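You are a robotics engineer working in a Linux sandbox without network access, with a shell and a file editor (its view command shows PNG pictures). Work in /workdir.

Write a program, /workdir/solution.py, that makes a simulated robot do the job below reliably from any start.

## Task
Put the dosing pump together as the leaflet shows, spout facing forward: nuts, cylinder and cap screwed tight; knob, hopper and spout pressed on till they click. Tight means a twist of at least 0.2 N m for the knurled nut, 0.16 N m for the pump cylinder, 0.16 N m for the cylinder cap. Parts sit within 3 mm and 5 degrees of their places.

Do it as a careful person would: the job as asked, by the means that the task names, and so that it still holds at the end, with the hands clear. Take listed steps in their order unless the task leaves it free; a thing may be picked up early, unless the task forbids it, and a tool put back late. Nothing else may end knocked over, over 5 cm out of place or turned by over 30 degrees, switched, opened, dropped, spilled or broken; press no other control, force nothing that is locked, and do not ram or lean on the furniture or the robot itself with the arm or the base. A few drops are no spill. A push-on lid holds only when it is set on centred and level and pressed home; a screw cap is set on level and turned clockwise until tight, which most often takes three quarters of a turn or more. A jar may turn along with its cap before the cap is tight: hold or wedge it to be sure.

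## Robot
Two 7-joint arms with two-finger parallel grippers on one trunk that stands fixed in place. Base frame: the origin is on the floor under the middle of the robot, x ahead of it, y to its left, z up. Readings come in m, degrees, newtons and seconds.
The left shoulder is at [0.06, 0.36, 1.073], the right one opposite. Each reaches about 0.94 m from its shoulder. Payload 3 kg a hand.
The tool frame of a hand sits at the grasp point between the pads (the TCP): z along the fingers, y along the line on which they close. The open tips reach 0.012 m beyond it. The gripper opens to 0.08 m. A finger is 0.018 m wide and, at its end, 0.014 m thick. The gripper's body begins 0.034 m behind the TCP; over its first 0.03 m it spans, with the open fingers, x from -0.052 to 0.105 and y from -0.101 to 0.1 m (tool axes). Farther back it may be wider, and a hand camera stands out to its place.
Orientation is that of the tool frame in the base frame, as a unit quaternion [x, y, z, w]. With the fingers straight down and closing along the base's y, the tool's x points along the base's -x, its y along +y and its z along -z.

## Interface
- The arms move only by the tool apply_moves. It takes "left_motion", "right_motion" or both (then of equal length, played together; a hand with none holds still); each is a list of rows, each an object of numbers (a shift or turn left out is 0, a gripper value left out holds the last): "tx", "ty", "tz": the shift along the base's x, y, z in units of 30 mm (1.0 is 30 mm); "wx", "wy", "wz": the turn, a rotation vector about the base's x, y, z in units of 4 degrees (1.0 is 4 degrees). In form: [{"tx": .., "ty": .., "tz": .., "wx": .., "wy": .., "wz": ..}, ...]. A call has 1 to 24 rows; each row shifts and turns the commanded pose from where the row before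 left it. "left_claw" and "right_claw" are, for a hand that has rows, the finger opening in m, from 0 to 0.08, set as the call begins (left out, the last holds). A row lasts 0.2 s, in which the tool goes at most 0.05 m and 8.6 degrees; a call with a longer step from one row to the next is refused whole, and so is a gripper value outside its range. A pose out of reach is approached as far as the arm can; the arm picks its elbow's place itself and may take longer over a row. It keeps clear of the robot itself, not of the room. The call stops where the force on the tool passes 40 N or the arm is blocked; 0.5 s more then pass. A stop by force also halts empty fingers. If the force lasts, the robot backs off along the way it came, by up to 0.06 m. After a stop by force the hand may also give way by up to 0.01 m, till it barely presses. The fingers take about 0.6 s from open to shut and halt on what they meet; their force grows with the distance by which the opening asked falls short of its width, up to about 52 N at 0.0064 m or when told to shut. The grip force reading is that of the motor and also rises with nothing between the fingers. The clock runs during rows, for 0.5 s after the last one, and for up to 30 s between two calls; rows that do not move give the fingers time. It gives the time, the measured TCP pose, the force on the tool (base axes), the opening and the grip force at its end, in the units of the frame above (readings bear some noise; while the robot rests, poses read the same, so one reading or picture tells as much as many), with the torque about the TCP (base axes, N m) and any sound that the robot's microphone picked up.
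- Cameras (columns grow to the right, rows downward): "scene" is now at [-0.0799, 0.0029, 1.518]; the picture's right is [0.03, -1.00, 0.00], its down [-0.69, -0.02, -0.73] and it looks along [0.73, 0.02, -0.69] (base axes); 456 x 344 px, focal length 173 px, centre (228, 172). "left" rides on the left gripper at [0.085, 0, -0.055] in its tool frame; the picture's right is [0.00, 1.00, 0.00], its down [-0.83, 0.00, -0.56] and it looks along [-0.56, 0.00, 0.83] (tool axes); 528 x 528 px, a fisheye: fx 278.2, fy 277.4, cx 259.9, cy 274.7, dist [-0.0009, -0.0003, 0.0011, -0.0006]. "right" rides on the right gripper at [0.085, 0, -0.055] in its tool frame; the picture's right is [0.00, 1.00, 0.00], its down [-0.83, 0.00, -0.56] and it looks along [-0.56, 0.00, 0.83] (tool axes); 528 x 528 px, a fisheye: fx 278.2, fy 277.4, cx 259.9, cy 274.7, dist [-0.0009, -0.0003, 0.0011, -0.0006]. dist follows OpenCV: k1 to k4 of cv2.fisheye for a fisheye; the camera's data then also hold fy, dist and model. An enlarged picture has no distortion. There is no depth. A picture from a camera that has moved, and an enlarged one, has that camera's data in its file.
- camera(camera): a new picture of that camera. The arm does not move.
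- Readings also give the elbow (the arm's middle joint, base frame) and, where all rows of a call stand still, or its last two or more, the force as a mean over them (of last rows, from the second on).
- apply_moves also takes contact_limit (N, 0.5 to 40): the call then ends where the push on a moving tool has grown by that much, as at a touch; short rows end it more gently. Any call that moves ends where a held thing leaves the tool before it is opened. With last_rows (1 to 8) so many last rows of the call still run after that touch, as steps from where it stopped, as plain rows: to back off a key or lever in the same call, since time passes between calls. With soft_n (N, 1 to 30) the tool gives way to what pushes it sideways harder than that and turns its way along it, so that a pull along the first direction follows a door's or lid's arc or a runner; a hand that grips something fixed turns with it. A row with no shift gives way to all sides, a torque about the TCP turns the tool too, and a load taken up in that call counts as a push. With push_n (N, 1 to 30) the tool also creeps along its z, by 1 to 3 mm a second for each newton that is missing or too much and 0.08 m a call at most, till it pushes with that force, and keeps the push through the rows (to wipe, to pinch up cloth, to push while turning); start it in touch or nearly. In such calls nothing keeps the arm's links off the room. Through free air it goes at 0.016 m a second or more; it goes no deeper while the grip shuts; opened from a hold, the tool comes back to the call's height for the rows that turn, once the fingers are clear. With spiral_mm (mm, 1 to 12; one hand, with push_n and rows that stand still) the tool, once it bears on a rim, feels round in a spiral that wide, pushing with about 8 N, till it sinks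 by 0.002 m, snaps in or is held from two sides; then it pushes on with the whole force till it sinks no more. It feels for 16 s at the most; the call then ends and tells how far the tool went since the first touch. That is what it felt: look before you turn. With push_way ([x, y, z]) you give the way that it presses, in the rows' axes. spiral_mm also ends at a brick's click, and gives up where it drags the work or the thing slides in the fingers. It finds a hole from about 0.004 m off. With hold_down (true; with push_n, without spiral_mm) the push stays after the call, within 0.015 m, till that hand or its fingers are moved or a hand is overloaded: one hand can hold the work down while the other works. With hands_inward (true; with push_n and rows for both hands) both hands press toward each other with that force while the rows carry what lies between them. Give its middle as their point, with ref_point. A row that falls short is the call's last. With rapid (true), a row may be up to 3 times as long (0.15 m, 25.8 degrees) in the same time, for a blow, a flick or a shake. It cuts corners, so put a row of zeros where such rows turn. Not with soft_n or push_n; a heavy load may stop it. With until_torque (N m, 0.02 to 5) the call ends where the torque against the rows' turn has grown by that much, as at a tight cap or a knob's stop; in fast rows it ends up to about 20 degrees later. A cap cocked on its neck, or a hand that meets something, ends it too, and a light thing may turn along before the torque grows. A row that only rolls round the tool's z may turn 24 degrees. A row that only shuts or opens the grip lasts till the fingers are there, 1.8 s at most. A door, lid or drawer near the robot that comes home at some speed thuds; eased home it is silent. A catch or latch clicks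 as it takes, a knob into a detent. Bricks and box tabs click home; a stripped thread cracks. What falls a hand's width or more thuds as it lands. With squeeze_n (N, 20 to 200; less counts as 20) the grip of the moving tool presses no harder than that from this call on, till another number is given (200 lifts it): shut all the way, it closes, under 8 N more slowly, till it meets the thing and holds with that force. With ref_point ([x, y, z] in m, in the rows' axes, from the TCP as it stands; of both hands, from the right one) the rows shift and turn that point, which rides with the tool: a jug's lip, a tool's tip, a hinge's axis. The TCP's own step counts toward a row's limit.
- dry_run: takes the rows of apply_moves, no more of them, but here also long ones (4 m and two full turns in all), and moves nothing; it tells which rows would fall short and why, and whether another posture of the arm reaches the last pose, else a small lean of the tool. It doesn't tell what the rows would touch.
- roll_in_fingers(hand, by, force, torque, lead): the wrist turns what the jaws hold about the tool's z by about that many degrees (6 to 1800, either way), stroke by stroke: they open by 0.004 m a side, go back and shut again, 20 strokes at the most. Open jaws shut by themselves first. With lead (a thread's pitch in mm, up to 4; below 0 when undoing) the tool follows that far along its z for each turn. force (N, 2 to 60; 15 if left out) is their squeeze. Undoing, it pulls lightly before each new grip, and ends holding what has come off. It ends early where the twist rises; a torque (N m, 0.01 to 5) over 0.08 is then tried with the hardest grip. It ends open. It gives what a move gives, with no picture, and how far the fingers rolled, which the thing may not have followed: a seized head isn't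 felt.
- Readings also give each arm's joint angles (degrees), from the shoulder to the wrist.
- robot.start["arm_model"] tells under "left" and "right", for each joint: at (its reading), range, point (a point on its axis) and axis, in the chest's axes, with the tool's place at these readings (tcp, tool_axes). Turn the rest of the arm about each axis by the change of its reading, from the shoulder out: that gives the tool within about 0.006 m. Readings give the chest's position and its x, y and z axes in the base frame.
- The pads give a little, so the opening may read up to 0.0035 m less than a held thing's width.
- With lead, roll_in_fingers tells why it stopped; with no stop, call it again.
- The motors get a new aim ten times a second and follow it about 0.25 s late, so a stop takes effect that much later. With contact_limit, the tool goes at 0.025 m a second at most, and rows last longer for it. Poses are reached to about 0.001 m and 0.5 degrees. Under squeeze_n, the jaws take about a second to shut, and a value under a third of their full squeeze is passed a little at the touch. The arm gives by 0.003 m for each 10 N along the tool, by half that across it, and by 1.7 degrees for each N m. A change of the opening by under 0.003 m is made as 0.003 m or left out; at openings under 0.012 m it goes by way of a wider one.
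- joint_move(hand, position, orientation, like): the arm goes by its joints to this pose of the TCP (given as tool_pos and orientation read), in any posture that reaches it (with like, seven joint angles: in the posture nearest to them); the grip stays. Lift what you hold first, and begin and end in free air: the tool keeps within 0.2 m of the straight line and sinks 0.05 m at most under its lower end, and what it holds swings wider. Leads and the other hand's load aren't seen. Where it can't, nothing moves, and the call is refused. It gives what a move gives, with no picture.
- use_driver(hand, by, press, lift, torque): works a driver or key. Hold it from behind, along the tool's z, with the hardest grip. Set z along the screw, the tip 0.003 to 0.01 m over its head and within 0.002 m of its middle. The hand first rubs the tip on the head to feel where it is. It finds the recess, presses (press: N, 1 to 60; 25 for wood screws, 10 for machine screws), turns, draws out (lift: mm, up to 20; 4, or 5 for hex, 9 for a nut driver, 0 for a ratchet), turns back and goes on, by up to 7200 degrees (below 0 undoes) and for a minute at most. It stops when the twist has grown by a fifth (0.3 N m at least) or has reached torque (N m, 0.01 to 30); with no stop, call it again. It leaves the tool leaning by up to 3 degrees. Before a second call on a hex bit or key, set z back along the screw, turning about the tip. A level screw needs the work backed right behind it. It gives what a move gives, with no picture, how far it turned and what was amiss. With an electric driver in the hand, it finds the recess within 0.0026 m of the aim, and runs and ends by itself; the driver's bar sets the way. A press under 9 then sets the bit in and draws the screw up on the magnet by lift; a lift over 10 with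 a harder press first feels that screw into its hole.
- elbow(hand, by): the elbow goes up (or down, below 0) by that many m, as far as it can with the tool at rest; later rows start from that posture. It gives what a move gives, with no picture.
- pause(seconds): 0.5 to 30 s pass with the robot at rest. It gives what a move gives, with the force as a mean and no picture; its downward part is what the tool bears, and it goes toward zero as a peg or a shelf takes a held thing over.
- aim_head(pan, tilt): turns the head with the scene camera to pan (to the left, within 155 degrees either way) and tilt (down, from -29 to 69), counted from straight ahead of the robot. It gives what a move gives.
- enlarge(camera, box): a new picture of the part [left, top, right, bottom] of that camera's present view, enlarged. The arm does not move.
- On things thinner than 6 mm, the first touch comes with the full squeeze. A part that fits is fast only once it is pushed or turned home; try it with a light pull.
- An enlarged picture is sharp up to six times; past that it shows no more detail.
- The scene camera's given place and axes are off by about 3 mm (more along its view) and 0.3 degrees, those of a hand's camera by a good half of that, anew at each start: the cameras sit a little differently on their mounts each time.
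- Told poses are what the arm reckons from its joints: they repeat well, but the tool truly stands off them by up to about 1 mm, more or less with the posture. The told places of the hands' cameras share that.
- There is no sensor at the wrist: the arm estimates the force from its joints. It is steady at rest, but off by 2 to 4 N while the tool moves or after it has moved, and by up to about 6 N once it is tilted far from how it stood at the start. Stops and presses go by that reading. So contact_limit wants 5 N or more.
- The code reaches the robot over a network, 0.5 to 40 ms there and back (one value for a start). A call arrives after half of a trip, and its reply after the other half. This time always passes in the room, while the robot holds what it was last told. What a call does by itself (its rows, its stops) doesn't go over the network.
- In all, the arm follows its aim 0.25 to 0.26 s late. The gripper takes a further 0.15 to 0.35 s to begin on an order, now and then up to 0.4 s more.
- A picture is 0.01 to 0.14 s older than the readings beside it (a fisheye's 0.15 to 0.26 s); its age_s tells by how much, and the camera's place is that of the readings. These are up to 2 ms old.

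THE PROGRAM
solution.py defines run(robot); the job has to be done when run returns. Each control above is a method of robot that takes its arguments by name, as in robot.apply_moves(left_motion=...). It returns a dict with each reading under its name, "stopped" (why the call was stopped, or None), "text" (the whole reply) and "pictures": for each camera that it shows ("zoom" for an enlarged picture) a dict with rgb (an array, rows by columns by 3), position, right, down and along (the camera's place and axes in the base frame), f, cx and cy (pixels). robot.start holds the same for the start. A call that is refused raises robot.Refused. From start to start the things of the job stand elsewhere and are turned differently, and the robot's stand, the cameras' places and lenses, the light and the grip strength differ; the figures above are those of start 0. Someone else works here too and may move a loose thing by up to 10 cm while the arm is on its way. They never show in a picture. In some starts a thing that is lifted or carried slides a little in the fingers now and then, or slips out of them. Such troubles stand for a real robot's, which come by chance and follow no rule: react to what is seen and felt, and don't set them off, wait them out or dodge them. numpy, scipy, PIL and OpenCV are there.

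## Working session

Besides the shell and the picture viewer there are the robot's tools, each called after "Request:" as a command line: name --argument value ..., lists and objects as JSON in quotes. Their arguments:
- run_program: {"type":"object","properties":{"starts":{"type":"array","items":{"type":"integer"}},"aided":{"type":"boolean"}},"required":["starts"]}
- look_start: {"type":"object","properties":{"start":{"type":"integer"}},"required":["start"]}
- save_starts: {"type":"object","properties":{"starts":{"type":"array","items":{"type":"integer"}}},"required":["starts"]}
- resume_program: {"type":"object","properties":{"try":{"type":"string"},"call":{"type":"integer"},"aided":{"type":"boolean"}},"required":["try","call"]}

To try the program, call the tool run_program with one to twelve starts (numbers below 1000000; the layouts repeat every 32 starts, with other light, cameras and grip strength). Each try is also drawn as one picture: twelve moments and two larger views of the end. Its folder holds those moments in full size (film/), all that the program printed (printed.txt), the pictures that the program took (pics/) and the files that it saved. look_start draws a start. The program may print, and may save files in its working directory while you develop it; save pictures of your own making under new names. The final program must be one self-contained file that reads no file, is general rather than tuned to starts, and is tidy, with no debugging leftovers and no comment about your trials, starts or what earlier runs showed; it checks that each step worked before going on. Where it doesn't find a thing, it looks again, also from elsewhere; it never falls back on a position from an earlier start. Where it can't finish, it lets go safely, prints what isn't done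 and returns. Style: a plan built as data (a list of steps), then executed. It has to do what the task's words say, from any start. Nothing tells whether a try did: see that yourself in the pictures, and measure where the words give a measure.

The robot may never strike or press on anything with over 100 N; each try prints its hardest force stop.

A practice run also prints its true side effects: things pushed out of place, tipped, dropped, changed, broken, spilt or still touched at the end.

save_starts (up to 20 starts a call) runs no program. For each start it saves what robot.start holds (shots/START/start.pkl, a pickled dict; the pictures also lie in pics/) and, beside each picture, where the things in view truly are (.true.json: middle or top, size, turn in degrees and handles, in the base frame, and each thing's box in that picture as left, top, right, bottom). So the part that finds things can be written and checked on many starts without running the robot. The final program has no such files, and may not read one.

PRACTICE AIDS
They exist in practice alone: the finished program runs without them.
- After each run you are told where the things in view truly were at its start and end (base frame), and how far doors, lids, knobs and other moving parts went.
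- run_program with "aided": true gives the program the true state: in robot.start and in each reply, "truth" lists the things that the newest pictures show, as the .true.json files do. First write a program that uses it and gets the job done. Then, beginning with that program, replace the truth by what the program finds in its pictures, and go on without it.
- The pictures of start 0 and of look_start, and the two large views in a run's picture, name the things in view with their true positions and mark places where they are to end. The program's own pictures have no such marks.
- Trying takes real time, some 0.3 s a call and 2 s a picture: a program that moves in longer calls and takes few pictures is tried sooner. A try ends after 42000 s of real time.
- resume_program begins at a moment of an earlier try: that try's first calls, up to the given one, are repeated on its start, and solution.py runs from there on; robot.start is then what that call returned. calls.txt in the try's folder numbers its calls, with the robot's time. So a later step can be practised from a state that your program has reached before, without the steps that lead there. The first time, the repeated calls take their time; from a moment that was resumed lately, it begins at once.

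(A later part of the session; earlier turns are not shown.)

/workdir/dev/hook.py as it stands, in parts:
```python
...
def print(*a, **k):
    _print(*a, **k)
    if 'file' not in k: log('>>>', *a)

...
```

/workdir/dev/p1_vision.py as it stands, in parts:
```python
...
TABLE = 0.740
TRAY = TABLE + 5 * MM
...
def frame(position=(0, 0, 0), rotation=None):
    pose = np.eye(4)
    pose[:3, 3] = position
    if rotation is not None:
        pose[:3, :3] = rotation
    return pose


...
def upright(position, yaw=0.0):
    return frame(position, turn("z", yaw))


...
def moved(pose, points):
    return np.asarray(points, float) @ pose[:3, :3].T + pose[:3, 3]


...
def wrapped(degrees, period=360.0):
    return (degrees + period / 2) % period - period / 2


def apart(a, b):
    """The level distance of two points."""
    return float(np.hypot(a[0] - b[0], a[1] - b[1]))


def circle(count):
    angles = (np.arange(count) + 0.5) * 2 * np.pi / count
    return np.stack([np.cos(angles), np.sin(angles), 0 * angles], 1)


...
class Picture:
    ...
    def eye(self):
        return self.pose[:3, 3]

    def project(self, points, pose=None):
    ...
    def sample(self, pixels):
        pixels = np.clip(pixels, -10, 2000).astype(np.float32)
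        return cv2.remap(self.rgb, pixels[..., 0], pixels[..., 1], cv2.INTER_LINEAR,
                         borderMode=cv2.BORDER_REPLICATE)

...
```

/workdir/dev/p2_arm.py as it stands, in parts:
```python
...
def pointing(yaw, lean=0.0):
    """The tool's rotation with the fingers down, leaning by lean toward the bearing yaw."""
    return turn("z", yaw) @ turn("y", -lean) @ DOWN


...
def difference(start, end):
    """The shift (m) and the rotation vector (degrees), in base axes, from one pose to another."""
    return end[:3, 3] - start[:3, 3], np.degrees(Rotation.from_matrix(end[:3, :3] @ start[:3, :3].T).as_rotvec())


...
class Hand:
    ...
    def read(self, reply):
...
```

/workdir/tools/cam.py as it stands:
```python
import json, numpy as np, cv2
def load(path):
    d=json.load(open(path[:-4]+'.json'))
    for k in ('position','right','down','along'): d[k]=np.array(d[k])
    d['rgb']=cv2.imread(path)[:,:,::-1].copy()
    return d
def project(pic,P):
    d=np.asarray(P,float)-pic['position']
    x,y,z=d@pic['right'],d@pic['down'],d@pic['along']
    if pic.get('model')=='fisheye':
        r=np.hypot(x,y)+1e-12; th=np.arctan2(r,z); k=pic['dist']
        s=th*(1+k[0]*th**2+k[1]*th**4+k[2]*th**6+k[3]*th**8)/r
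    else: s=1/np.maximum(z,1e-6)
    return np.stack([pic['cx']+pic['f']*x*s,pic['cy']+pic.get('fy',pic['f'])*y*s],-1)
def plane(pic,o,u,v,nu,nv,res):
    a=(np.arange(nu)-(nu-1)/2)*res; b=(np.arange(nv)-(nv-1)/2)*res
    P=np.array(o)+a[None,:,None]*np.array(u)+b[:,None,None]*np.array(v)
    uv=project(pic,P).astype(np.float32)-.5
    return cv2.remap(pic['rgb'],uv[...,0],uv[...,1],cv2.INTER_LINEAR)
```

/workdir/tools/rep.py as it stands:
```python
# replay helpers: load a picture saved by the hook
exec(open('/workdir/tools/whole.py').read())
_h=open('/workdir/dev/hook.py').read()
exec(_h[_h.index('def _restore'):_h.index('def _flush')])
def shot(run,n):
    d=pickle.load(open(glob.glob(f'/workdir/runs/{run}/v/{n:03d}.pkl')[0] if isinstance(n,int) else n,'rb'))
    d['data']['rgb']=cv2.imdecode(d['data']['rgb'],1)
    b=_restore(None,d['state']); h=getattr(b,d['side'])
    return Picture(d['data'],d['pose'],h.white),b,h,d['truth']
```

```bash
cd /workdir && for s in 2 3 5 7; do echo "== $s"; grep -E "DROP|CLOSE|skip" runs/034_start$s/log.txt | cut -c1-170 | grep -v CLOSE; grep -B1 CLOSE runs/034_start$s/log.txt | grep -oE "picture [0-9]+|CLOSE .*" | paste - - | tr '\n' ';' | sed 's/picture //g; s/\tCLOSE//g'; echo; done
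```

```text
== 2
[  26   43.6] >>> DROP block lift 80 side 74 ([-3.0, -115.0], 10, [0.752, 0.796])
[  28   46.1] >>> skip gasket the gasket is not where it was
[  33   52.2] >>> skip cover the fingers met something on the way to the cover
[  45   71.5] >>> DROP seat lift 80 side 17 ([-12.0, 55.0], 0, [0.745, 0.769])
[  47   74.3] >>> skip seat the seat has been moved
[  58   88.2] >>> DROP ball lift 67 side 50 ([3.0, 89.0], 8, [0.739, 0.757])
[  68  101.8] >>> DROP ball lift 80 side 12 ([-2.0, 58.0], 175, [0.744, 0.762])
[  78  115.3] >>> DROP nut lift 76 side 0 ([-0.0, 34.0], 0, [0.745, 0.763])
[  88  128.3] >>> DROP nut lift 80 side 17 ([-8.0, 57.0], 0, [0.745, 0.763])
[  98  141.3] >>> DROP cylinder lift 61 side 0 ([105.0, 33.0], 90, [0.736, 0.778])
[ 108  153.2] >>> DROP piston lift 81 side 0 ([0.0, -0.0], 0, [0.745, 0.845])
[ 118  166.0] >>> DROP cap lift 43 side 0 ([-1.0, -0.0], 0, [0.745, 0.761])
[ 128  179.2] >>> DROP knob lift 80 side 55 ([-62.0, 83.0], 180, [0.745, 0.767])
[ 138  191.8] >>> DROP hopper lift 22 side 0 ([0.0, 0.0], 0, [0.745, 0.837])
[ 148  204.1] >>> DROP spout lift 73 side 0 ([-24.0, -3.0], 90, [0.738, 0.766])
56 block;57 seat;58 ball;59 ball;60 nut;61 nut;62 cylinder;63 piston;64 cap;65 knob;66 hopper;67 spout;
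== 3
[  26   42.6] >>> DROP block lift 81 side 0 ([-3.0, -17.0], 0, [0.745, 0.775])
[  30   47.3] >>> skip gasket the fingers met something on the way to the gasket
[  41   60.8] >>> DROP cover lift 21 side 0 ([1.0, 1.0], 0, [0.745, 0.765])
[  52   78.4] >>> DROP seat lift 37 side 0 ([1.0, 2.0], 0, [0.745, 0.769])
[  62   91.4] >>> DROP seat lift 52 side 0 ([3.0, 6.0], 0, [0.745, 0.769])
[  72  104.4] >>> DROP ball lift 50 side 0 ([-1.0, 0.0], 53, [0.741, 0.765])
[  84  123.7] >>> DROP ball lift 38 side 0 ([-32.0, 31.0], 42, [0.741, 0.765])
[  95  142.3] >>> DROP nut lift 80 side 56 ([11.0, 132.0], 170, [0.745, 0.768])
[ 105  156.5] >>> DROP nut lift 99 side 21 ([-44.0, -7.0], 90, [0.741, 0.775])
[ 115  170.1] >>> DROP cylinder lift 80 side 5 ([-13.0, 6.0], 0, [0.753, 0.829])
[ 125  182.5] >>> DROP piston lift 153 side 10 ([-33.0, 43.0], 0, [0.745, 0.845])
[ 129  187.4] >>> skip cap the fingers met something on the way to the cap
[ 134  192.4] >>> skip knob the fingers met something on the way to the knob
[ 145  205.4] >>> DROP hopper lift 50 side 0 ([26.0, -50.0], 85, [0.724, 0.809])
[ 155  218.6] >>> DROP spout lift 80 side 74 ([-24.0, 72.0], 52, [0.729, 0.786])
56 block;57 cover;58 seat;59 seat;60 ball;61 ball;62 nut;63 nut;64 cylinder;65 piston;66 hopper;67 spout;
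== 5
[  26   41.8] >>> DROP block lift 99 side 75 ([-21.0, -115.0], 25, [0.745, 0.793])
[  28   44.2] >>> skip gasket the gasket is not where it was
[  33   50.1] >>> skip cover the fingers met something on the way to the cover
[  45   69.8] >>> DROP seat lift 59 side 0 ([-8.0, 30.0], 0, [0.745, 0.769])
[  55   82.5] >>> DROP seat lift 28 side 0 ([1.0, 0.0], 0, [0.745, 0.769])
[  65   95.1] >>> DROP ball lift 49 side 0 ([-0.0, 1.0], 110, [0.743, 0.763])
[  75  108.3] >>> DROP ball lift 80 side 84 ([11.0, 76.0], 110, [0.743, 0.763])
[  85  121.5] >>> DROP nut lift 45 side 0 ([1.0, -1.0], 0, [0.745, 0.763])
[  87  124.4] >>> skip nut the nut is not where it was
[  98  138.2] >>> DROP cylinder lift 46 side 0 ([0.0, 1.0], 0, [0.745, 0.821])
[ 108  150.0] >>> DROP piston lift 82 side 0 ([-42.0, 11.0], 76, [0.742, 0.795])
[ 112  155.4] >>> skip cap the fingers met something on the way to the cap
[ 115  158.7] >>> skip knob the knob is not where it was
[ 126  171.4] >>> DROP hopper lift 24 side 0 ([-0.0, -0.0], 0, [0.745, 0.837])
[ 136  183.5] >>> DROP spout lift 36 side 0 ([0.0, -27.0], 12, [0.737, 0.793])
54 block;55 seat;56 seat;57 ball;58 ball;59 nut;60 cylinder;61 piston;62 hopper;63 spout;
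== 7
[  26   42.5] >>> DROP block lift 80 side 69 ([-4.0, -90.0], 0, [0.76, 0.79])
[  28   44.9] >>> skip gasket the gasket is not where it was
[  39   58.7] >>> DROP cover lift 54 side 0 ([-2.0, -3.0], 0, [0.745, 0.765])
[  50   75.6] >>> DROP seat lift 53 side 0 ([-3.0, 23.0], 0, [0.745, 0.769])
[  60   88.5] >>> DROP seat lift 80 side 7 ([-6.0, 41.0], 0, [0.745, 0.769])
[  70  101.9] >>> DROP ball lift 80 side 89 ([38.0, 141.0], 108, [0.737, 0.759])
[  80  115.7] >>> DROP ball lift 24 side 0 ([0.0, -1.0], 1, [0.745, 0.761])
[  90  128.4] >>> DROP nut lift 45 side 0 ([-1.0, -1.0], 0, [0.745, 0.763])
[ 100  141.9] >>> DROP nut lift 99 side 46 ([-12.0, 86.0], 0, [0.745, 0.763])
[ 110  155.1] >>> DROP cylinder lift 65 side 0 ([-6.0, 7.0], 0, [0.753, 0.829])
[ 120  167.5] >>> DROP piston lift 80 side 36 ([10.0, 26.0], 90, [0.739, 0.775])
[ 130  180.4] >>> DROP cap lift 42 side 0 ([1.0, -1.0], 0, [0.745, 0.761])
[ 134  185.2] >>> skip knob the fingers met something on the way to the knob
[ 145  197.7] >>> DROP hopper lift 28 side 0 ([1.0, -0.0], 0, [0.745, 0.837])
[ 155  210.0] >>> DROP spout lift 58 side 0 ([9.0, -24.0], 1, [0.744, 0.789])
57 block;58 cover;59 seat;60 seat;61 ball;62 ball;63 nut;64 nut;65 cylinder;66 piston;67 cap;68 hopper;69 spout;
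```

```bash
cd /workdir && cat tools/mont.py tools/whole.py; ls runs/034_start2/ runs/034_start2/v | head -30
```

```text
import sys, cv2, numpy as np
# mont.py out cols scale files...
out=sys.argv[1]; cols=int(sys.argv[2]); sc=float(sys.argv[3]); fs=sys.argv[4:]
ims=[cv2.resize(cv2.imread(f),None,fx=sc,fy=sc,interpolation=cv2.INTER_CUBIC if sc>1 else cv2.INTER_AREA) for f in fs]
h=max(i.shape[0] for i in ims); w=max(i.shape[1] for i in ims)
rows=(len(ims)+cols-1)//cols
M=np.zeros((rows*h,cols*w,3),np.uint8)
for k,i in enumerate(ims):
    cv2.putText(i,fs[k].split('/')[-1][:-4],(3,12),0,0.45,(0,255,255),1)
    M[k//cols*h:k//cols*h+i.shape[0],k%cols*w:k%cols*w+i.shape[1]]=i
cv2.imwrite(out,M)
import sys,glob,time,os; sys.path.insert(0,'/workdir/tools')
from cam import load
from kin import things,pickle
for f in ('p1_vision','p2_arm','p3_job'): exec(compile(open(f'/workdir/dev/{f}.py').read(),f,'exec'))
np.set_printoptions(precision=3,suppress=True,linewidth=200)
def white(d):
    p=Picture(d,white=(1,1,1)); im,ok=p.plan(np.arange(.58,.9,.004),p.eye[1]+np.arange(-.3,.3,.004),TABLE)
    im=im[ok]; L=im.sum(1); return np.median(im[L>np.median(L)],0)
def true_pose(t):
    c=np.array(t['centre']); n=t['name'].split()[1]
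    if n=='spout': c=c+turn('z',t['yaw'])@[0,0.0146,0]
    return upright([c[0],c[1],t['foot_top_z'][0] if n!='spout' else .745],t['yaw'] if MODELS[n].period else 0)
def draw(p,model,pose,im=None,hidden=None,k=1):
    if im is None: im=cv2.resize(np.clip(p.rgb*175,0,255).astype(np.uint8),None,fx=k,fy=k,interpolation=cv2.INTER_CUBIC)
    for q in p.project(moved(pose,outline(p,model,pose,hidden)[0])): cv2.circle(im,tuple(np.round((q+.5)*k-.5).astype(int).tolist()),1,(255,0,255),-1)
    return im
runs/034_start2/:
calls.txt
film
film.png
log.txt
pics
printed.txt
solution.py
v

runs/034_start2/v:
001.jpg
001.pkl
002.jpg
002.pkl
003.jpg
003.pkl
004.jpg
004.pkl
005.jpg
005.pkl
006.jpg
006.pkl
007.jpg
007.pkl
008.jpg
008.pkl
009.jpg
009.pkl
010.jpg
```

```bash
cd /workdir && python3 tools/mont.py /tmp/m.png 4 0.7 runs/034_start2/v/0{56,61,62,65,67}.jpg runs/034_start3/v/0{62,63,64,66,67}.jpg runs/034_start5/v/0{54,61,63}.jpg runs/034_start7/v/0{57,66,69}.jpg
```

```text
(no output)
```

View /tmp/m.png

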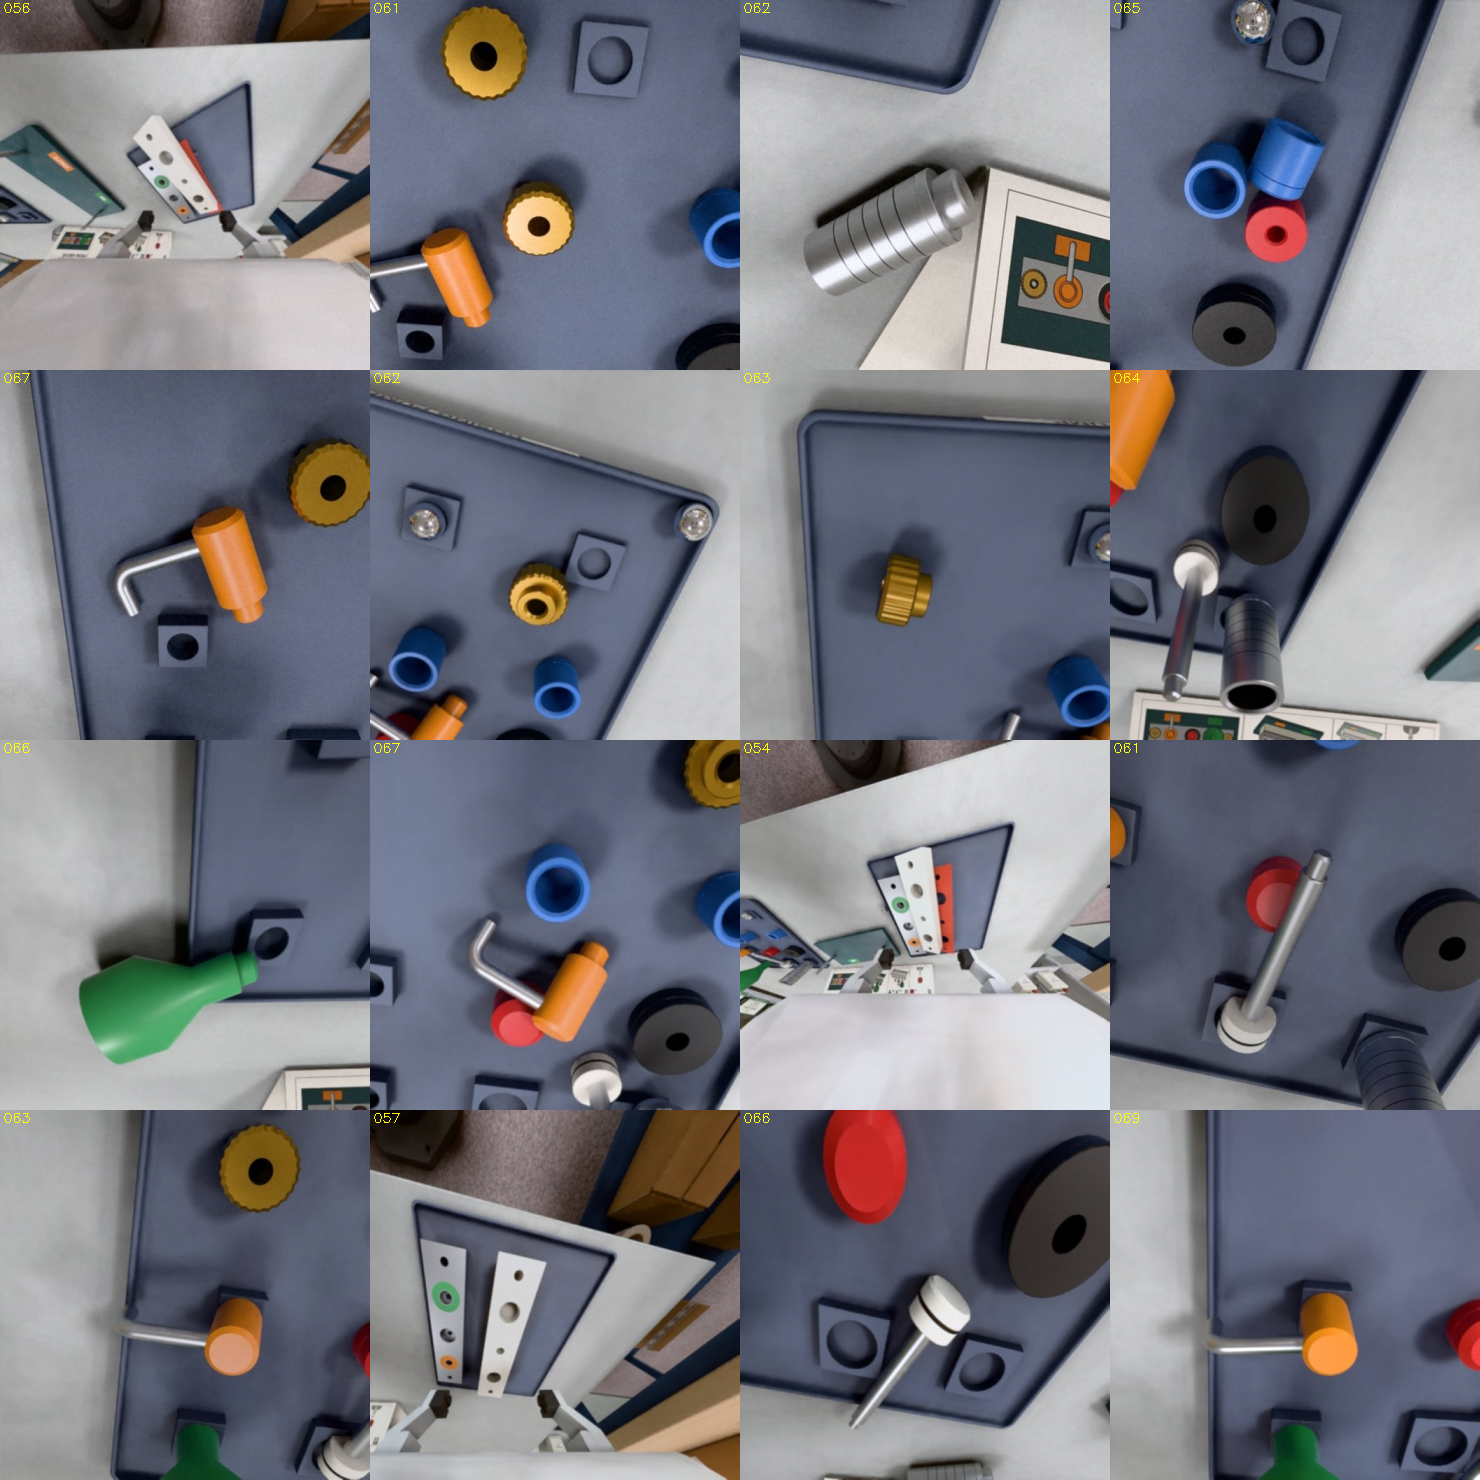

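```bash
cd /workdir && cat tools/kin.py; python3 - <<'E'
import pickle,numpy as np
s=pickle.load(open('shots/0/start.pkl','rb'))
m=s['arm_model']
for side in ('left','right'):
    print(side)
    a=m[side]
    for k,v in a.items():
        if isinstance(v,list) and isinstance(v[0],dict):
            for j in v: print('  ',j)
        else: print('  ',k,v)
E
python3 tools/mont.py /tmp/m.png 4 0.8 shots/{0,1,2,3,5,8,13,20}/pics/*scene.png
```

```text
import pickle, json, numpy as np
from scipy.spatial.transform import Rotation as Rot
def things(i):
    T={}
    for c in ['scene','left','right']:
        for t in json.load(open(f'/workdir/shots/{i}/pics/000_{c}.true.json'))['things']:
            T[(t['name'],tuple(t['centre']))]=t
    return list(T.values())
if __name__=='__main__':
  for i in range(32):
    T=things(i)
    L=np.array([.06,.36]);R=np.array([.06,-.36])
    st=[t for t in T if t['name']=='pump stand'][0]
    c=np.array(st['centre'][:2]); u=np.array([np.cos(np.radians(st['yaw'])),np.sin(np.radians(st['yaw']))])
    d=lambda p,S:np.linalg.norm(np.array(p[:2])-S)
    s=f"{i:2d} standL {d(c,L):.2f} ({d(c+.09*u,L):.2f},{d(c-.09*u,L):.2f}) R {d(c,R):.2f} ({d(c+.09*u,R):.2f},{d(c-.09*u,R):.2f}) |"
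    for n,S in [('valve block',L),('pump cylinder',R),('pump piston',R),('pump hopper',R),('cylinder cap',R),('piston knob',R),('pump spout',R)]:
        t=[t for t in T if t['name']==n][0]
        s+=f" {n.split()[1]} {d(t['centre'],S):.2f}"
    cap=[t for t in T if t['name']=='cylinder cap'][0]; a=np.radians(cap['yaw']+90)
    M=np.array([[np.cos(a),np.sin(a)],[-np.sin(a),np.cos(a)]])
    print(s, ''.join(t['name'].split()[1][:2]+str(np.round(M@(np.array(t['centre'][:2])-cap['centre'][:2])/[.066,.076]).astype(int).tolist()).replace(' ','') for t in T[4:]), T[-1]['yaw']-cap['yaw'])
left
   at [20.76, -4.5, 5.23, 133.69, 0.53, 50.76, 25.62]
   range [[-164.0, 164.0], [-99.0, 99.0], [-164.0, 164.0], [6.0, 174.0], [-164.0, 164.0], [-33.0, 179.0], [-209.0, 119.0]]
   point [[0.06, 0.36, 0.0], [0.06, 0.36, 0.0], [0.0368, 0.3688, 0.315], [0.1107, 0.3327, 0.3215], [0.4257, 0.1807, 0.1427], [0.4257, 0.1807, 0.1427], [0.5051, 0.1426, 0.0357]]
   axis [[0.0, 0.0, -1.0], [0.3544, 0.9351, 0.0], [0.0734, -0.0278, -0.9969], [0.438, 0.899, 0.0072], [-0.6986, 0.3353, 0.6321], [0.4327, 0.9016, -0.0001], [-0.0006, 0.0004, 1.0]]
   slides [False, False, False, False, False, False, False]
   tcp [0.5051, 0.1426, -0.0643]
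   tool_axes [[-1.0, 0.0002, -0.0006], [0.0002, 1.0, -0.0004], [0.0006, -0.0004, -1.0]]
right
   at [6.59, -12.42, 6.74, 141.59, 1.9, 50.69, 11.97]
   range [[-164.0, 164.0], [-99.0, 99.0], [-164.0, 164.0], [6.0, 174.0], [-164.0, 164.0], [-33.0, 179.0], [-209.0, 119.0]]
   point [[0.06, -0.36, 0.0], [0.06, -0.36, 0.0], [-0.0075, -0.3678, 0.3086], [0.0708, -0.349, 0.3262], [0.4122, -0.2737, 0.1472], [0.4122, -0.2737, 0.1472], [0.4984, -0.2554, 0.0403]]
   axis [[0.0, 0.0, 1.0], [-0.1148, 0.9934, 0.0], [-0.2137, -0.0247, 0.9766], [-0.2279, 0.9734, -0.0253], [0.7577, 0.161, -0.6325], [-0.2075, 0.9782, 0.0004], [0.0012, 0.0007, -1.0]]
   slides [False, False, False, False, False, False, False]
   tcp [0.4986, -0.2553, -0.0597]
   tool_axes [[-1.0, -0.0001, -0.0012], [-0.0001, 1.0, 0.0007], [0.0012, 0.0007, -1.0]]
```

View /tmp/m.png

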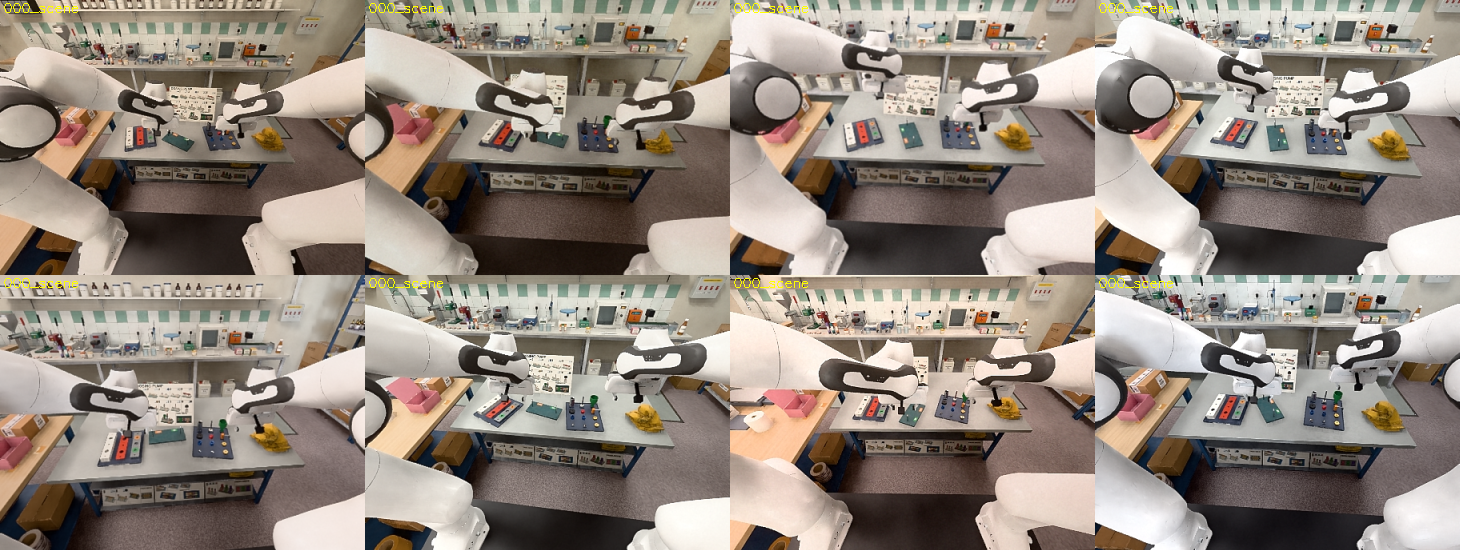

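```bash
cd /workdir && cat > tools/ik.py <<'E'
exec(open('/workdir/tools/whole.py').read())
from scipy.optimize import least_squares
S=pickle.load(open('/workdir/shots/0/start.pkl','rb'))
def fk(side,q,pts=False):
    a=S['arm_model'][side]; T=np.eye(4); P=[]
    for p,ax,at,v in zip(a['point'],a['axis'],a['at'],q):
        R=Rotation.from_rotvec(np.radians(v-at)*np.array(ax)/np.linalg.norm(ax)).as_matrix()
        P.append(moved(T,p)+[0,0,1.073])
        T=T@frame(np.array(p)-R@p,R)
    T=frame((0,0,1.073))@T@frame(a['tcp'],np.array(a['tool_axes']).T)
    return (T,np.array(P)) if pts else T
def ik(side,goal,q0=None,w=0.002):
    a=S['arm_model'][side]; q0=np.array(a['at'] if q0 is None else q0,float); lo,hi=np.array(a['range']).T
    def f(q):
        s,r=difference(fk(side,q),goal); return np.r_[s*1000,r*3,w*(q-q0)*[3,1,3,1,1,1,1],]
    r=least_squares(f,np.clip(q0,lo+.1,hi-.1),bounds=(lo,hi),max_nfev=60)
    return r.x,np.linalg.norm(r.fun[:6])
if __name__=='__main__':
  for place in [(0.66,-0.25,0.79),(0.75,-0.2,0.79)]:
   for lean in (-45,-68):
    print(place,lean)
    for hd in range(-180,180,20):
        q=None; roll=wrapped(hd-45-10)
        for l in np.linspace(0,lean,4):
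            if q is None: q=[10,30,0,90,0,60,np.clip(-roll-45,-205,115)]
            g=frame(place,pointing(hd,l)); q,e=ik('right',g,q)
        T,P=fk('right',q,True)
        print(f'  hd {hd:4d} roll {roll:4.0f} err {e:5.1f}',np.round(q).astype(int),'wrist',P[5],'elbow z',round(P[3,2],2))
E
python3 tools/ik.py
```

```text
(0.66, -0.25, 0.79) -45
  hd -180 roll  125 err   5.9 [  38   46  -26  130    0  -33 -154] wrist [ 0.461 -0.285  0.888] elbow z 1.24
  hd -160 roll  145 err   6.6 [ -15   45   24  130    0  -33 -204] wrist [ 0.462 -0.288  0.888] elbow z 1.24
  hd -140 roll  165 err   0.0 [ -31   50   30  127  -35  -24 -201] wrist [ 0.483 -0.358  0.878] elbow z 1.22
  hd -120 roll -175 err   0.0 [ 14  36  -9 117  96  39  42] wrist [ 0.559 -0.307  0.983] elbow z 1.28
  hd -100 roll -155 err   0.0 [  0  38   2 112  71  46  43] wrist [ 0.583 -0.339  0.982] elbow z 1.27
  hd  -80 roll -135 err   0.0 [  0  42   0 103  54  59  41] wrist [ 0.621 -0.358  0.983] elbow z 1.25
  hd  -60 roll -115 err   0.0 [ 1 48 -1 91 41 73 36] wrist [ 0.663 -0.359  0.987] elbow z 1.22
  hd  -40 roll  -95 err   0.0 [ 2 54 -1 78 29 85 29] wrist [ 0.703 -0.342  0.991] elbow z 1.19
  hd  -20 roll  -75 err   0.0 [ 5 61 -1 66 18 96 19] wrist [ 0.732 -0.307  0.995] elbow z 1.16
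  hd    0 roll  -55 err   0.0 [  8  65   0  56   6 103   7] wrist [ 0.745 -0.261  0.998] elbow z 1.13
  hd   20 roll  -35 err   0.0 [ 12  66   0  56  -6 103  -6] wrist [ 0.736 -0.212  0.998] elbow z 1.13
  hd   40 roll  -15 err   0.0 [ 16  61   1  65 -17  96 -19] wrist [ 0.709 -0.172  0.995] elbow z 1.15
  hd   60 roll    5 err   0.0 [ 18  55   1  78 -29  86 -28] wrist [ 0.67  -0.15   0.991] elbow z 1.19
  hd   80 roll   25 err   0.0 [ 20  48   1  91 -41  73 -36] wrist [ 0.626 -0.147  0.987] elbow z 1.22
  hd  100 roll   45 err   0.0 [ 20  42   1 102 -54  60 -41] wrist [ 0.586 -0.162  0.984] elbow z 1.25
  hd  120 roll   65 err   0.0 [ 22  38  -3 112 -69  46 -43] wrist [ 0.557 -0.193  0.982] elbow z 1.27
  hd  140 roll   85 err   0.0 [ 18  35  -4 117 -91  34 -41] wrist [ 0.546 -0.231  0.983] elbow z 1.28
  hd  160 roll  105 err   0.0 [  15   35   -5  117 -119   22  -34] wrist [ 0.554 -0.264  0.988] elbow z 1.29
(0.66, -0.25, 0.79) -68
  hd -180 roll  125 err  40.8 [ 86  99 -65 129   5 -33 -87] wrist [ 0.458 -0.278  0.872] elbow z 0.99
  hd -160 roll  145 err  57.4 [ -45   67   42  125  -33  -33 -209] wrist [ 0.471 -0.348  0.838] elbow z 1.14
  hd -140 roll  165 err  11.4 [ -49   74   42  120  -55  -33 -209] wrist [ 0.472 -0.372  0.8  ] elbow z 1.1
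  hd -120 roll -175 err   0.0 [ -2  39   0 118 108  59  23] wrist [ 0.549 -0.373  0.943] elbow z 1.26
  hd -100 roll -155 err   0.0 [ -9  45   5 108  82  66  30] wrist [ 0.588 -0.403  0.938] elbow z 1.24
  hd  -80 roll -135 err   0.0 [-4 51 -2 94 66 82 33] wrist [ 0.641 -0.42   0.936] elbow z 1.21
  hd  -60 roll -115 err   0.0 [-4 61 -2 75 51 96 34] wrist [ 0.7   -0.417  0.935] elbow z 1.15
  hd  -40 roll  -95 err   0.0 [ -2  76  -1  47  39 115  34] wrist [ 0.754 -0.394  0.935] elbow z 1.07
  hd  -20 roll  -75 err  20.3 [ -7  87  31  27   0 125  34] wrist [ 0.768 -0.357  0.948] elbow z 1.02
  hd    0 roll  -55 err  37.3 [  3  84  12  27   0 128  13] wrist [ 0.768 -0.279  0.974] elbow z 1.03
  hd   20 roll  -35 err  37.7 [ 17  84 -11  27   0 128 -12] wrist [ 0.751 -0.188  0.974] elbow z 1.03
  hd   40 roll  -15 err  21.2 [ 28  87 -30  27   0 125 -33] wrist [ 0.724 -0.114  0.95 ] elbow z 1.02
  hd   60 roll    5 err   0.0 [ 23  77   0  45 -38 116 -34] wrist [ 0.699 -0.083  0.935] elbow z 1.07
  hd   80 roll   25 err   0.0 [ 24  61   2  74 -51  97 -34] wrist [ 0.64  -0.079  0.935] elbow z 1.15
  hd  100 roll   45 err   0.0 [ 25  52   2  93 -66  82 -33] wrist [ 0.584 -0.097  0.936] elbow z 1.2
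  hd  120 roll   65 err   0.0 [ 28  45  -3 108 -82  67 -30] wrist [ 0.54  -0.131  0.938] elbow z 1.24
  hd  140 roll   85 err   0.0 [  24   40   -1  117 -106   59  -23] wrist [ 0.514 -0.173  0.942] elbow z 1.26
  hd  160 roll  105 err   0.0 [  37   39  -19  122 -131   45   -8] wrist [ 0.506 -0.207  0.948] elbow z 1.27
(0.75, -0.2, 0.79) -45
  hd -180 roll  125 err   0.0 [  36   53  -23  110    4  -23 -155] wrist [ 0.547 -0.237  0.88 ] elbow z 1.2
  hd -160 roll  145 err   0.0 [   3   51   10  110   -7  -25 -187] wrist [ 0.551 -0.261  0.875] elbow z 1.21
  hd -140 roll  165 err   0.0 [ -24   59   34  107  -29  -13 -204] wrist [ 0.572 -0.304  0.879] elbow z 1.18
  hd -120 roll -175 err   0.0 [ 21  47 -14  97  92  40  56] wrist [ 0.631 -0.26   0.971] elbow z 1.23
  hd -100 roll -155 err   0.0 [ 3 50  4 91 63 46 57] wrist [ 0.658 -0.298  0.971] elbow z 1.21
  hd  -80 roll -135 err   0.0 [ 2 56  2 78 50 63 53] wrist [ 0.7   -0.32   0.974] elbow z 1.18
  hd  -60 roll -115 err   0.0 [ 2 66  1 58 38 82 48] wrist [ 0.745 -0.324  0.978] elbow z 1.13
  hd  -40 roll  -95 err   9.8 [ -4  85  32  27   0 100  48] wrist [ 0.772 -0.319  0.98 ] elbow z 1.03
  hd  -20 roll  -75 err  31.6 [  1  82  22  27   0 103  32] wrist [ 0.771 -0.283  0.998] elbow z 1.04
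  hd    0 roll  -55 err  44.6 [  8  80   9  27   0 105  13] wrist [ 0.765 -0.234  1.011] elbow z 1.05
  hd   20 roll  -35 err  46.4 [ 16  80  -5  27   0 106  -7] wrist [ 0.754 -0.179  1.013] elbow z 1.05
  hd   40 roll  -15 err  36.7 [ 23  82 -18  27   0 104 -26] wrist [ 0.738 -0.129  1.003] elbow z 1.04
  hd   60 roll    5 err  17.3 [ 29  84 -29  27   0 101 -44] wrist [ 0.722 -0.092  0.986] elbow z 1.03
  hd   80 roll   25 err   0.0 [ 22  71   1  48 -38  90 -47] wrist [ 0.705 -0.087  0.979] elbow z 1.1
  hd  100 roll   45 err   0.0 [ 22  59   1  73 -48  70 -51] wrist [ 0.664 -0.106  0.976] elbow z 1.17
  hd  120 roll   65 err   0.0 [ 21  51   0  88 -61  53 -55] wrist [ 0.632 -0.14   0.972] elbow z 1.21
  hd  140 roll   85 err   0.0 [ 20  47  -3  96 -77  36 -57] wrist [ 0.617 -0.184  0.97 ] elbow z 1.23
  hd  160 roll  105 err   0.0 [ 24  47 -13  98 -94  16 -54] wrist [ 0.623 -0.229  0.973] elbow z 1.23
(0.75, -0.2, 0.79) -68
  hd -180 roll  125 err   0.0 [  10   45    6  105 -158   40  -16] wrist [ 0.59  -0.224  0.946] elbow z 1.24
  hd -160 roll  145 err  40.1 [ -25   68   38  106  -18  -33 -209] wrist [ 0.551 -0.271  0.833] elbow z 1.13
  hd -140 roll  165 err   0.0 [ -32   76   39  101  -49  -33 -201] wrist [ 0.559 -0.318  0.792] elbow z 1.09
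  hd -120 roll -175 err   0.0 [ 22  52 -21 100 118  65  37] wrist [ 0.621 -0.317  0.932] elbow z 1.21
  hd -100 roll -155 err   0.0 [-1 55  3 88 83 65 41] wrist [ 0.665 -0.354  0.93 ] elbow z 1.19
  hd  -80 roll -135 err   0.0 [-2 66  1 68 65 82 46] wrist [ 0.717 -0.377  0.924] elbow z 1.13
  hd  -60 roll -115 err   7.1 [-15  95  54  27   3 100  63] wrist [ 0.759 -0.392  0.908] elbow z 1.0
  hd  -40 roll  -95 err  44.7 [-12  91  48  27   0 105  53] wrist [ 0.766 -0.37   0.936] elbow z 1.01
  hd  -20 roll  -75 err  76.6 [ -6  86  35  27   0 110  39] wrist [ 0.771 -0.329  0.97 ] elbow z 1.03
  hd    0 roll  -55 err  97.3 [  4  82  16  27   0 113  17] wrist [ 0.768 -0.258  1.001] elbow z 1.04
  hd   20 roll  -35 err 100.4 [ 18  81  -9  27   0 114  -9] wrist [ 0.75  -0.166  1.007] elbow z 1.04
  hd   40 roll  -15 err  84.4 [ 29  85 -30  27   0 111 -33] wrist [ 0.721 -0.091  0.981] elbow z 1.03
  hd   60 roll    5 err  55.3 [ 36  90 -44  27   0 107 -49] wrist [ 0.696 -0.049  0.946] elbow z 1.02
  hd   80 roll   25 err  19.0 [ 40  94 -53  27  -1 101 -60] wrist [ 0.678 -0.027  0.915] elbow z 1.0
  hd  100 roll   45 err   0.0 [ 27  70   1  59 -63  90 -47] wrist [ 0.657 -0.044  0.923] elbow z 1.1
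  hd  120 roll   65 err   0.0 [ 26  58   1  83 -79  71 -42] wrist [ 0.615 -0.084  0.928] elbow z 1.17
  hd  140 roll   85 err   0.0 [ 28  51  -6  96 -97  54 -35] wrist [ 0.591 -0.133  0.934] elbow z 1.21
  hd  160 roll  105 err   0.0 [  33   49  -16  101 -122   39  -21] wrist [ 0.588 -0.174  0.944] elbow z 1.22
```

```bash
cd /workdir && grep -n "picture" runs/033_start13/log.txt | tail -12 | cut -c1-100; grep -n "=== step\|picture" runs/033_start25/log.txt | sed -n 30,60p | cut -c1-100
```

```text
320:[  94  151.9] picture 35 right closeup f884
329:[ 100  160.7] picture 36 right closeup f845
343:[ 101  160.7] picture 37 right closeup f780
351:[ 106  165.6] picture 38 right closeup f976
355:[ 107  165.6] picture 39 right closeup f978
359:[ 109  170.0] picture 40 right closeup f850
368:[ 115  179.2] picture 41 right closeup f821
382:[ 116  179.2] picture 42 right closeup f759
390:[ 121  183.9] picture 43 right closeup f936
394:[ 122  183.9] picture 44 right closeup f934
399:[ 125  192.8] picture 45 left closeup f294
412:[ 134  205.7] picture 46 left view f278
255:[  77  144.4] picture 27 left closeup f242
267:[  80  147.3] picture 28 left closeup f330
271:[  81  147.3] picture 29 left closeup f329
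289:[  81  147.3] === step 3: setting the seat in on the IN side   cpu 29 wall 193
292:[  84  157.0] picture 30 right closeup f874
300:[  90  165.2] picture 31 right closeup f754
314:[  91  165.2] picture 32 right closeup f957
322:[  96  170.7] picture 33 right closeup f943
326:[  97  170.7] picture 34 right closeup f943
334:[  97  170.7] === step 4: setting the seat in on the OUT side   cpu 30 wall 217
336:[  99  174.4] picture 35 right closeup f827
344:[ 105  183.9] picture 36 right closeup f747
358:[ 106  183.9] picture 37 right closeup f890
366:[ 111  189.1] picture 38 right closeup f883
370:[ 112  189.1] picture 39 right closeup f890
378:[ 112  189.1] === step 5: setting the ball in on the IN side   cpu 31 wall 240
380:[ 114  192.9] picture 40 right closeup f986
389:[ 120  201.2] picture 41 right closeup f937
403:[ 121  201.2] picture 42 right closeup f868
411:[ 126  206.1] picture 43 right closeup f1090
415:[ 127  206.1] picture 44 right closeup f1082
417:[ 127  206.1] === step 6: setting the ball in on the OUT side   cpu 32 wall 259
419:[ 129  209.9] picture 45 right closeup f880
428:[ 135  219.2] picture 46 right closeup f846
442:[ 136  219.2] picture 47 right closeup f780
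450:[ 141  224.3] picture 48 right closeup f976
454:[ 142  224.3] picture 49 right closeup f976
456:[ 142  224.3] === step 7: setting the gasket in   cpu 34 wall 279
460:[ 146  234.4] picture 50 left closeup f284
468:[ 152  244.3] picture 51 left closeup f216
478:[ 153  244.3] picture 52 left closeup f187
```

```bash
cd /workdir && cat > /tmp/a.py <<'E'
exec(open('/workdir/tools/rep.py').read())
out=[]
for run,n,side,h in (('033_start13',46,'left',TRAY+.012),('034_start3',44,'right',TRAY+.006)):
    p,b,hand,tr=shot(run,n); T=b.trays[side]
    us,vs=np.arange(-.16,.16,.0005),np.arange(-.14,.14,.0005)
    g=np.stack(np.broadcast_arrays(us[:,None],vs[None,:],0.),-1); g=moved(T,g); g[...,2]=h
    im=np.clip(p.sample(p.project(g))*220,0,255).astype(np.uint8)[:,:,::-1].copy()
    for u in range(-150,151,50): cv2.line(im,(0,int((u+160)*2)),(12,int((u+160)*2)),(0,255,255),1)
    for v in range(-100,101,50): cv2.line(im,(int((v+140)*2),0),(int((v+140)*2),12),(0,255,255),1)
    out.append(im)
cv2.imwrite('/tmp/m.png',np.hstack(out))
E
python3 /tmp/a.py; grep -n "picture" runs/033_start25/log.txt | sed -n 54,58p | cut -c1-100;  python3 tools/mont.py /tmp/m2.png 3 0.9 runs/033_start25/v/0{55,56}.jpg runs/034_start3/v/057.jpg runs/033_start25/v/0{45,46}.jpg runs/034_start7/v/061.jpg
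```

```text
500:[ 162  255.6] picture 54 left closeup f221
511:[ 164  257.1] picture 55 left closeup f221
524:[ 168  264.0] picture 56 left closeup f220
535:[ 170  265.3] picture 57 left closeup f221
547:[ 173  268.5] picture 58 left closeup f318
```

View /tmp/m.png

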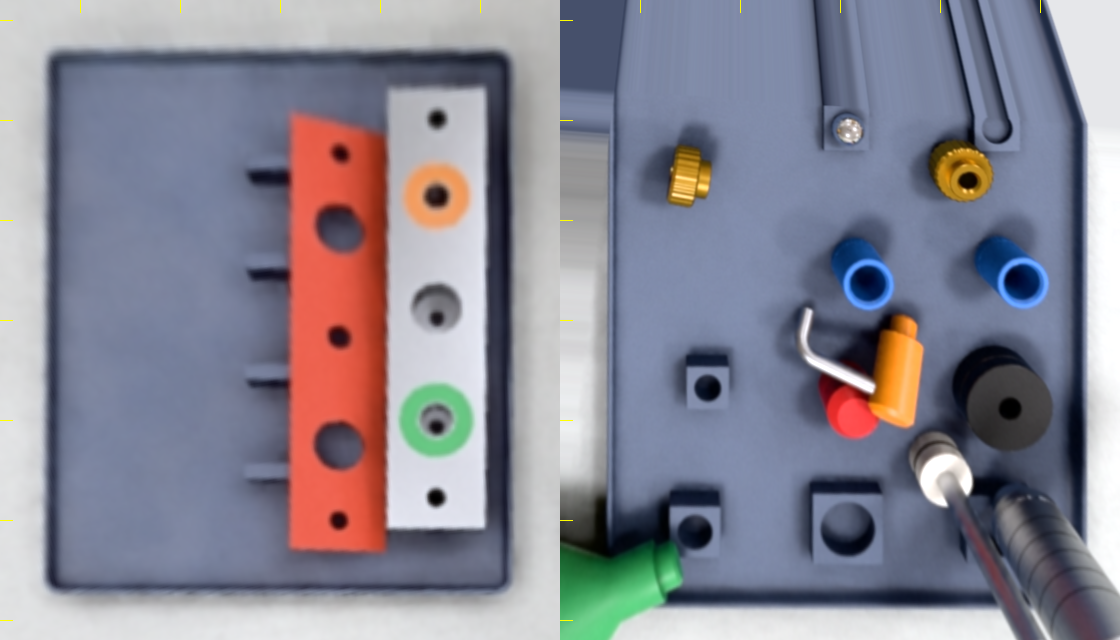

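```bash
cd /workdir && cat > /tmp/a.py <<'E'
exec(open('/workdir/tools/rep.py').read())
out=[]
for run,n,kind,h,near in (('034_start2',67,'spout',TRAY+.007,None),('034_start2',65,'seat',TRAY+.012,None),('034_start3',63,'nut',TRAY+.0137,None),('034_start3',62,'nut',TRAY+.018,None),('034_start2',65,'knob',TRAY+.022,None),('034_start2',62,'cylinder',TABLE+.017,None)):
    p,b,hand,tr=shot(run,n)
    ts=[t for t in tr if kind in t['name'].split()[-1] and t['tilt']>40]
    t=min(ts,key=lambda t:apart(t['centre'],hand.pose[:,3])); print(t)
    T=upright(t['centre'],0)
    us=vs=np.arange(-.045,.045,.0002)
    g=np.stack(np.broadcast_arrays(us[:,None],vs[None,:],0.),-1); g=moved(T,g); g[...,2]=h
    im=np.clip(p.sample(p.project(g))*220,0,255).astype(np.uint8)[:,:,::-1].copy()
    for u in range(-40,41,10):
        for v in range(-40,41,10): cv2.circle(im,(int((v+45)*5),int((u+45)*5)),1,(0,255,255),-1)
    out.append(im[:450,:450]); print(p.eye-t['centre'])
cv2.imwrite('/tmp/m.png',np.vstack([np.hstack(out[:3]),np.hstack(out[3:])]))
E
python3 /tmp/a.py
```

```text
{'name': 'pump spout', 'centre': [0.753, -0.353, 0.752], 'size': [0.02, 0.061, 0.044], 'yaw': -69.0, 'tilt': 90, 'foot_top_z': [0.738, 0.766]}
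[-0.088 -0.002  0.188]
{'name': 'valve seat', 'centre': [0.696, -0.204, 0.757], 'size': [0.024, 0.024, 0.024], 'yaw': -100.0, 'tilt': 92, 'foot_top_z': [0.744, 0.769]}
[-0.057 -0.019  0.183]
{'name': 'knurled nut', 'centre': [0.681, -0.284, 0.758], 'size': [0.028, 0.026, 0.018], 'yaw': -7.0, 'tilt': 90, 'foot_top_z': [0.741, 0.775]}
[-0.086 -0.013  0.175]
{'name': 'knurled nut', 'centre': [0.67, -0.15, 0.756], 'size': [0.028, 0.026, 0.018], 'yaw': 56.0, 'tilt': 170, 'foot_top_z': [0.745, 0.768]}
[-0.08  -0.03   0.177]
{'name': 'piston knob', 'centre': [0.724, -0.201, 0.756], 'size': [0.026, 0.026, 0.022], 'yaw': -114.0, 'tilt': 180, 'foot_top_z': [0.745, 0.767]}
[-0.085 -0.022  0.184]
{'name': 'pump cylinder', 'centre': [0.956, -0.175, 0.757], 'size': [0.034, 0.034, 0.076], 'yaw': -134.0, 'tilt': 90, 'foot_top_z': [0.737, 0.777]}
[-0.138 -0.039  0.146]
```

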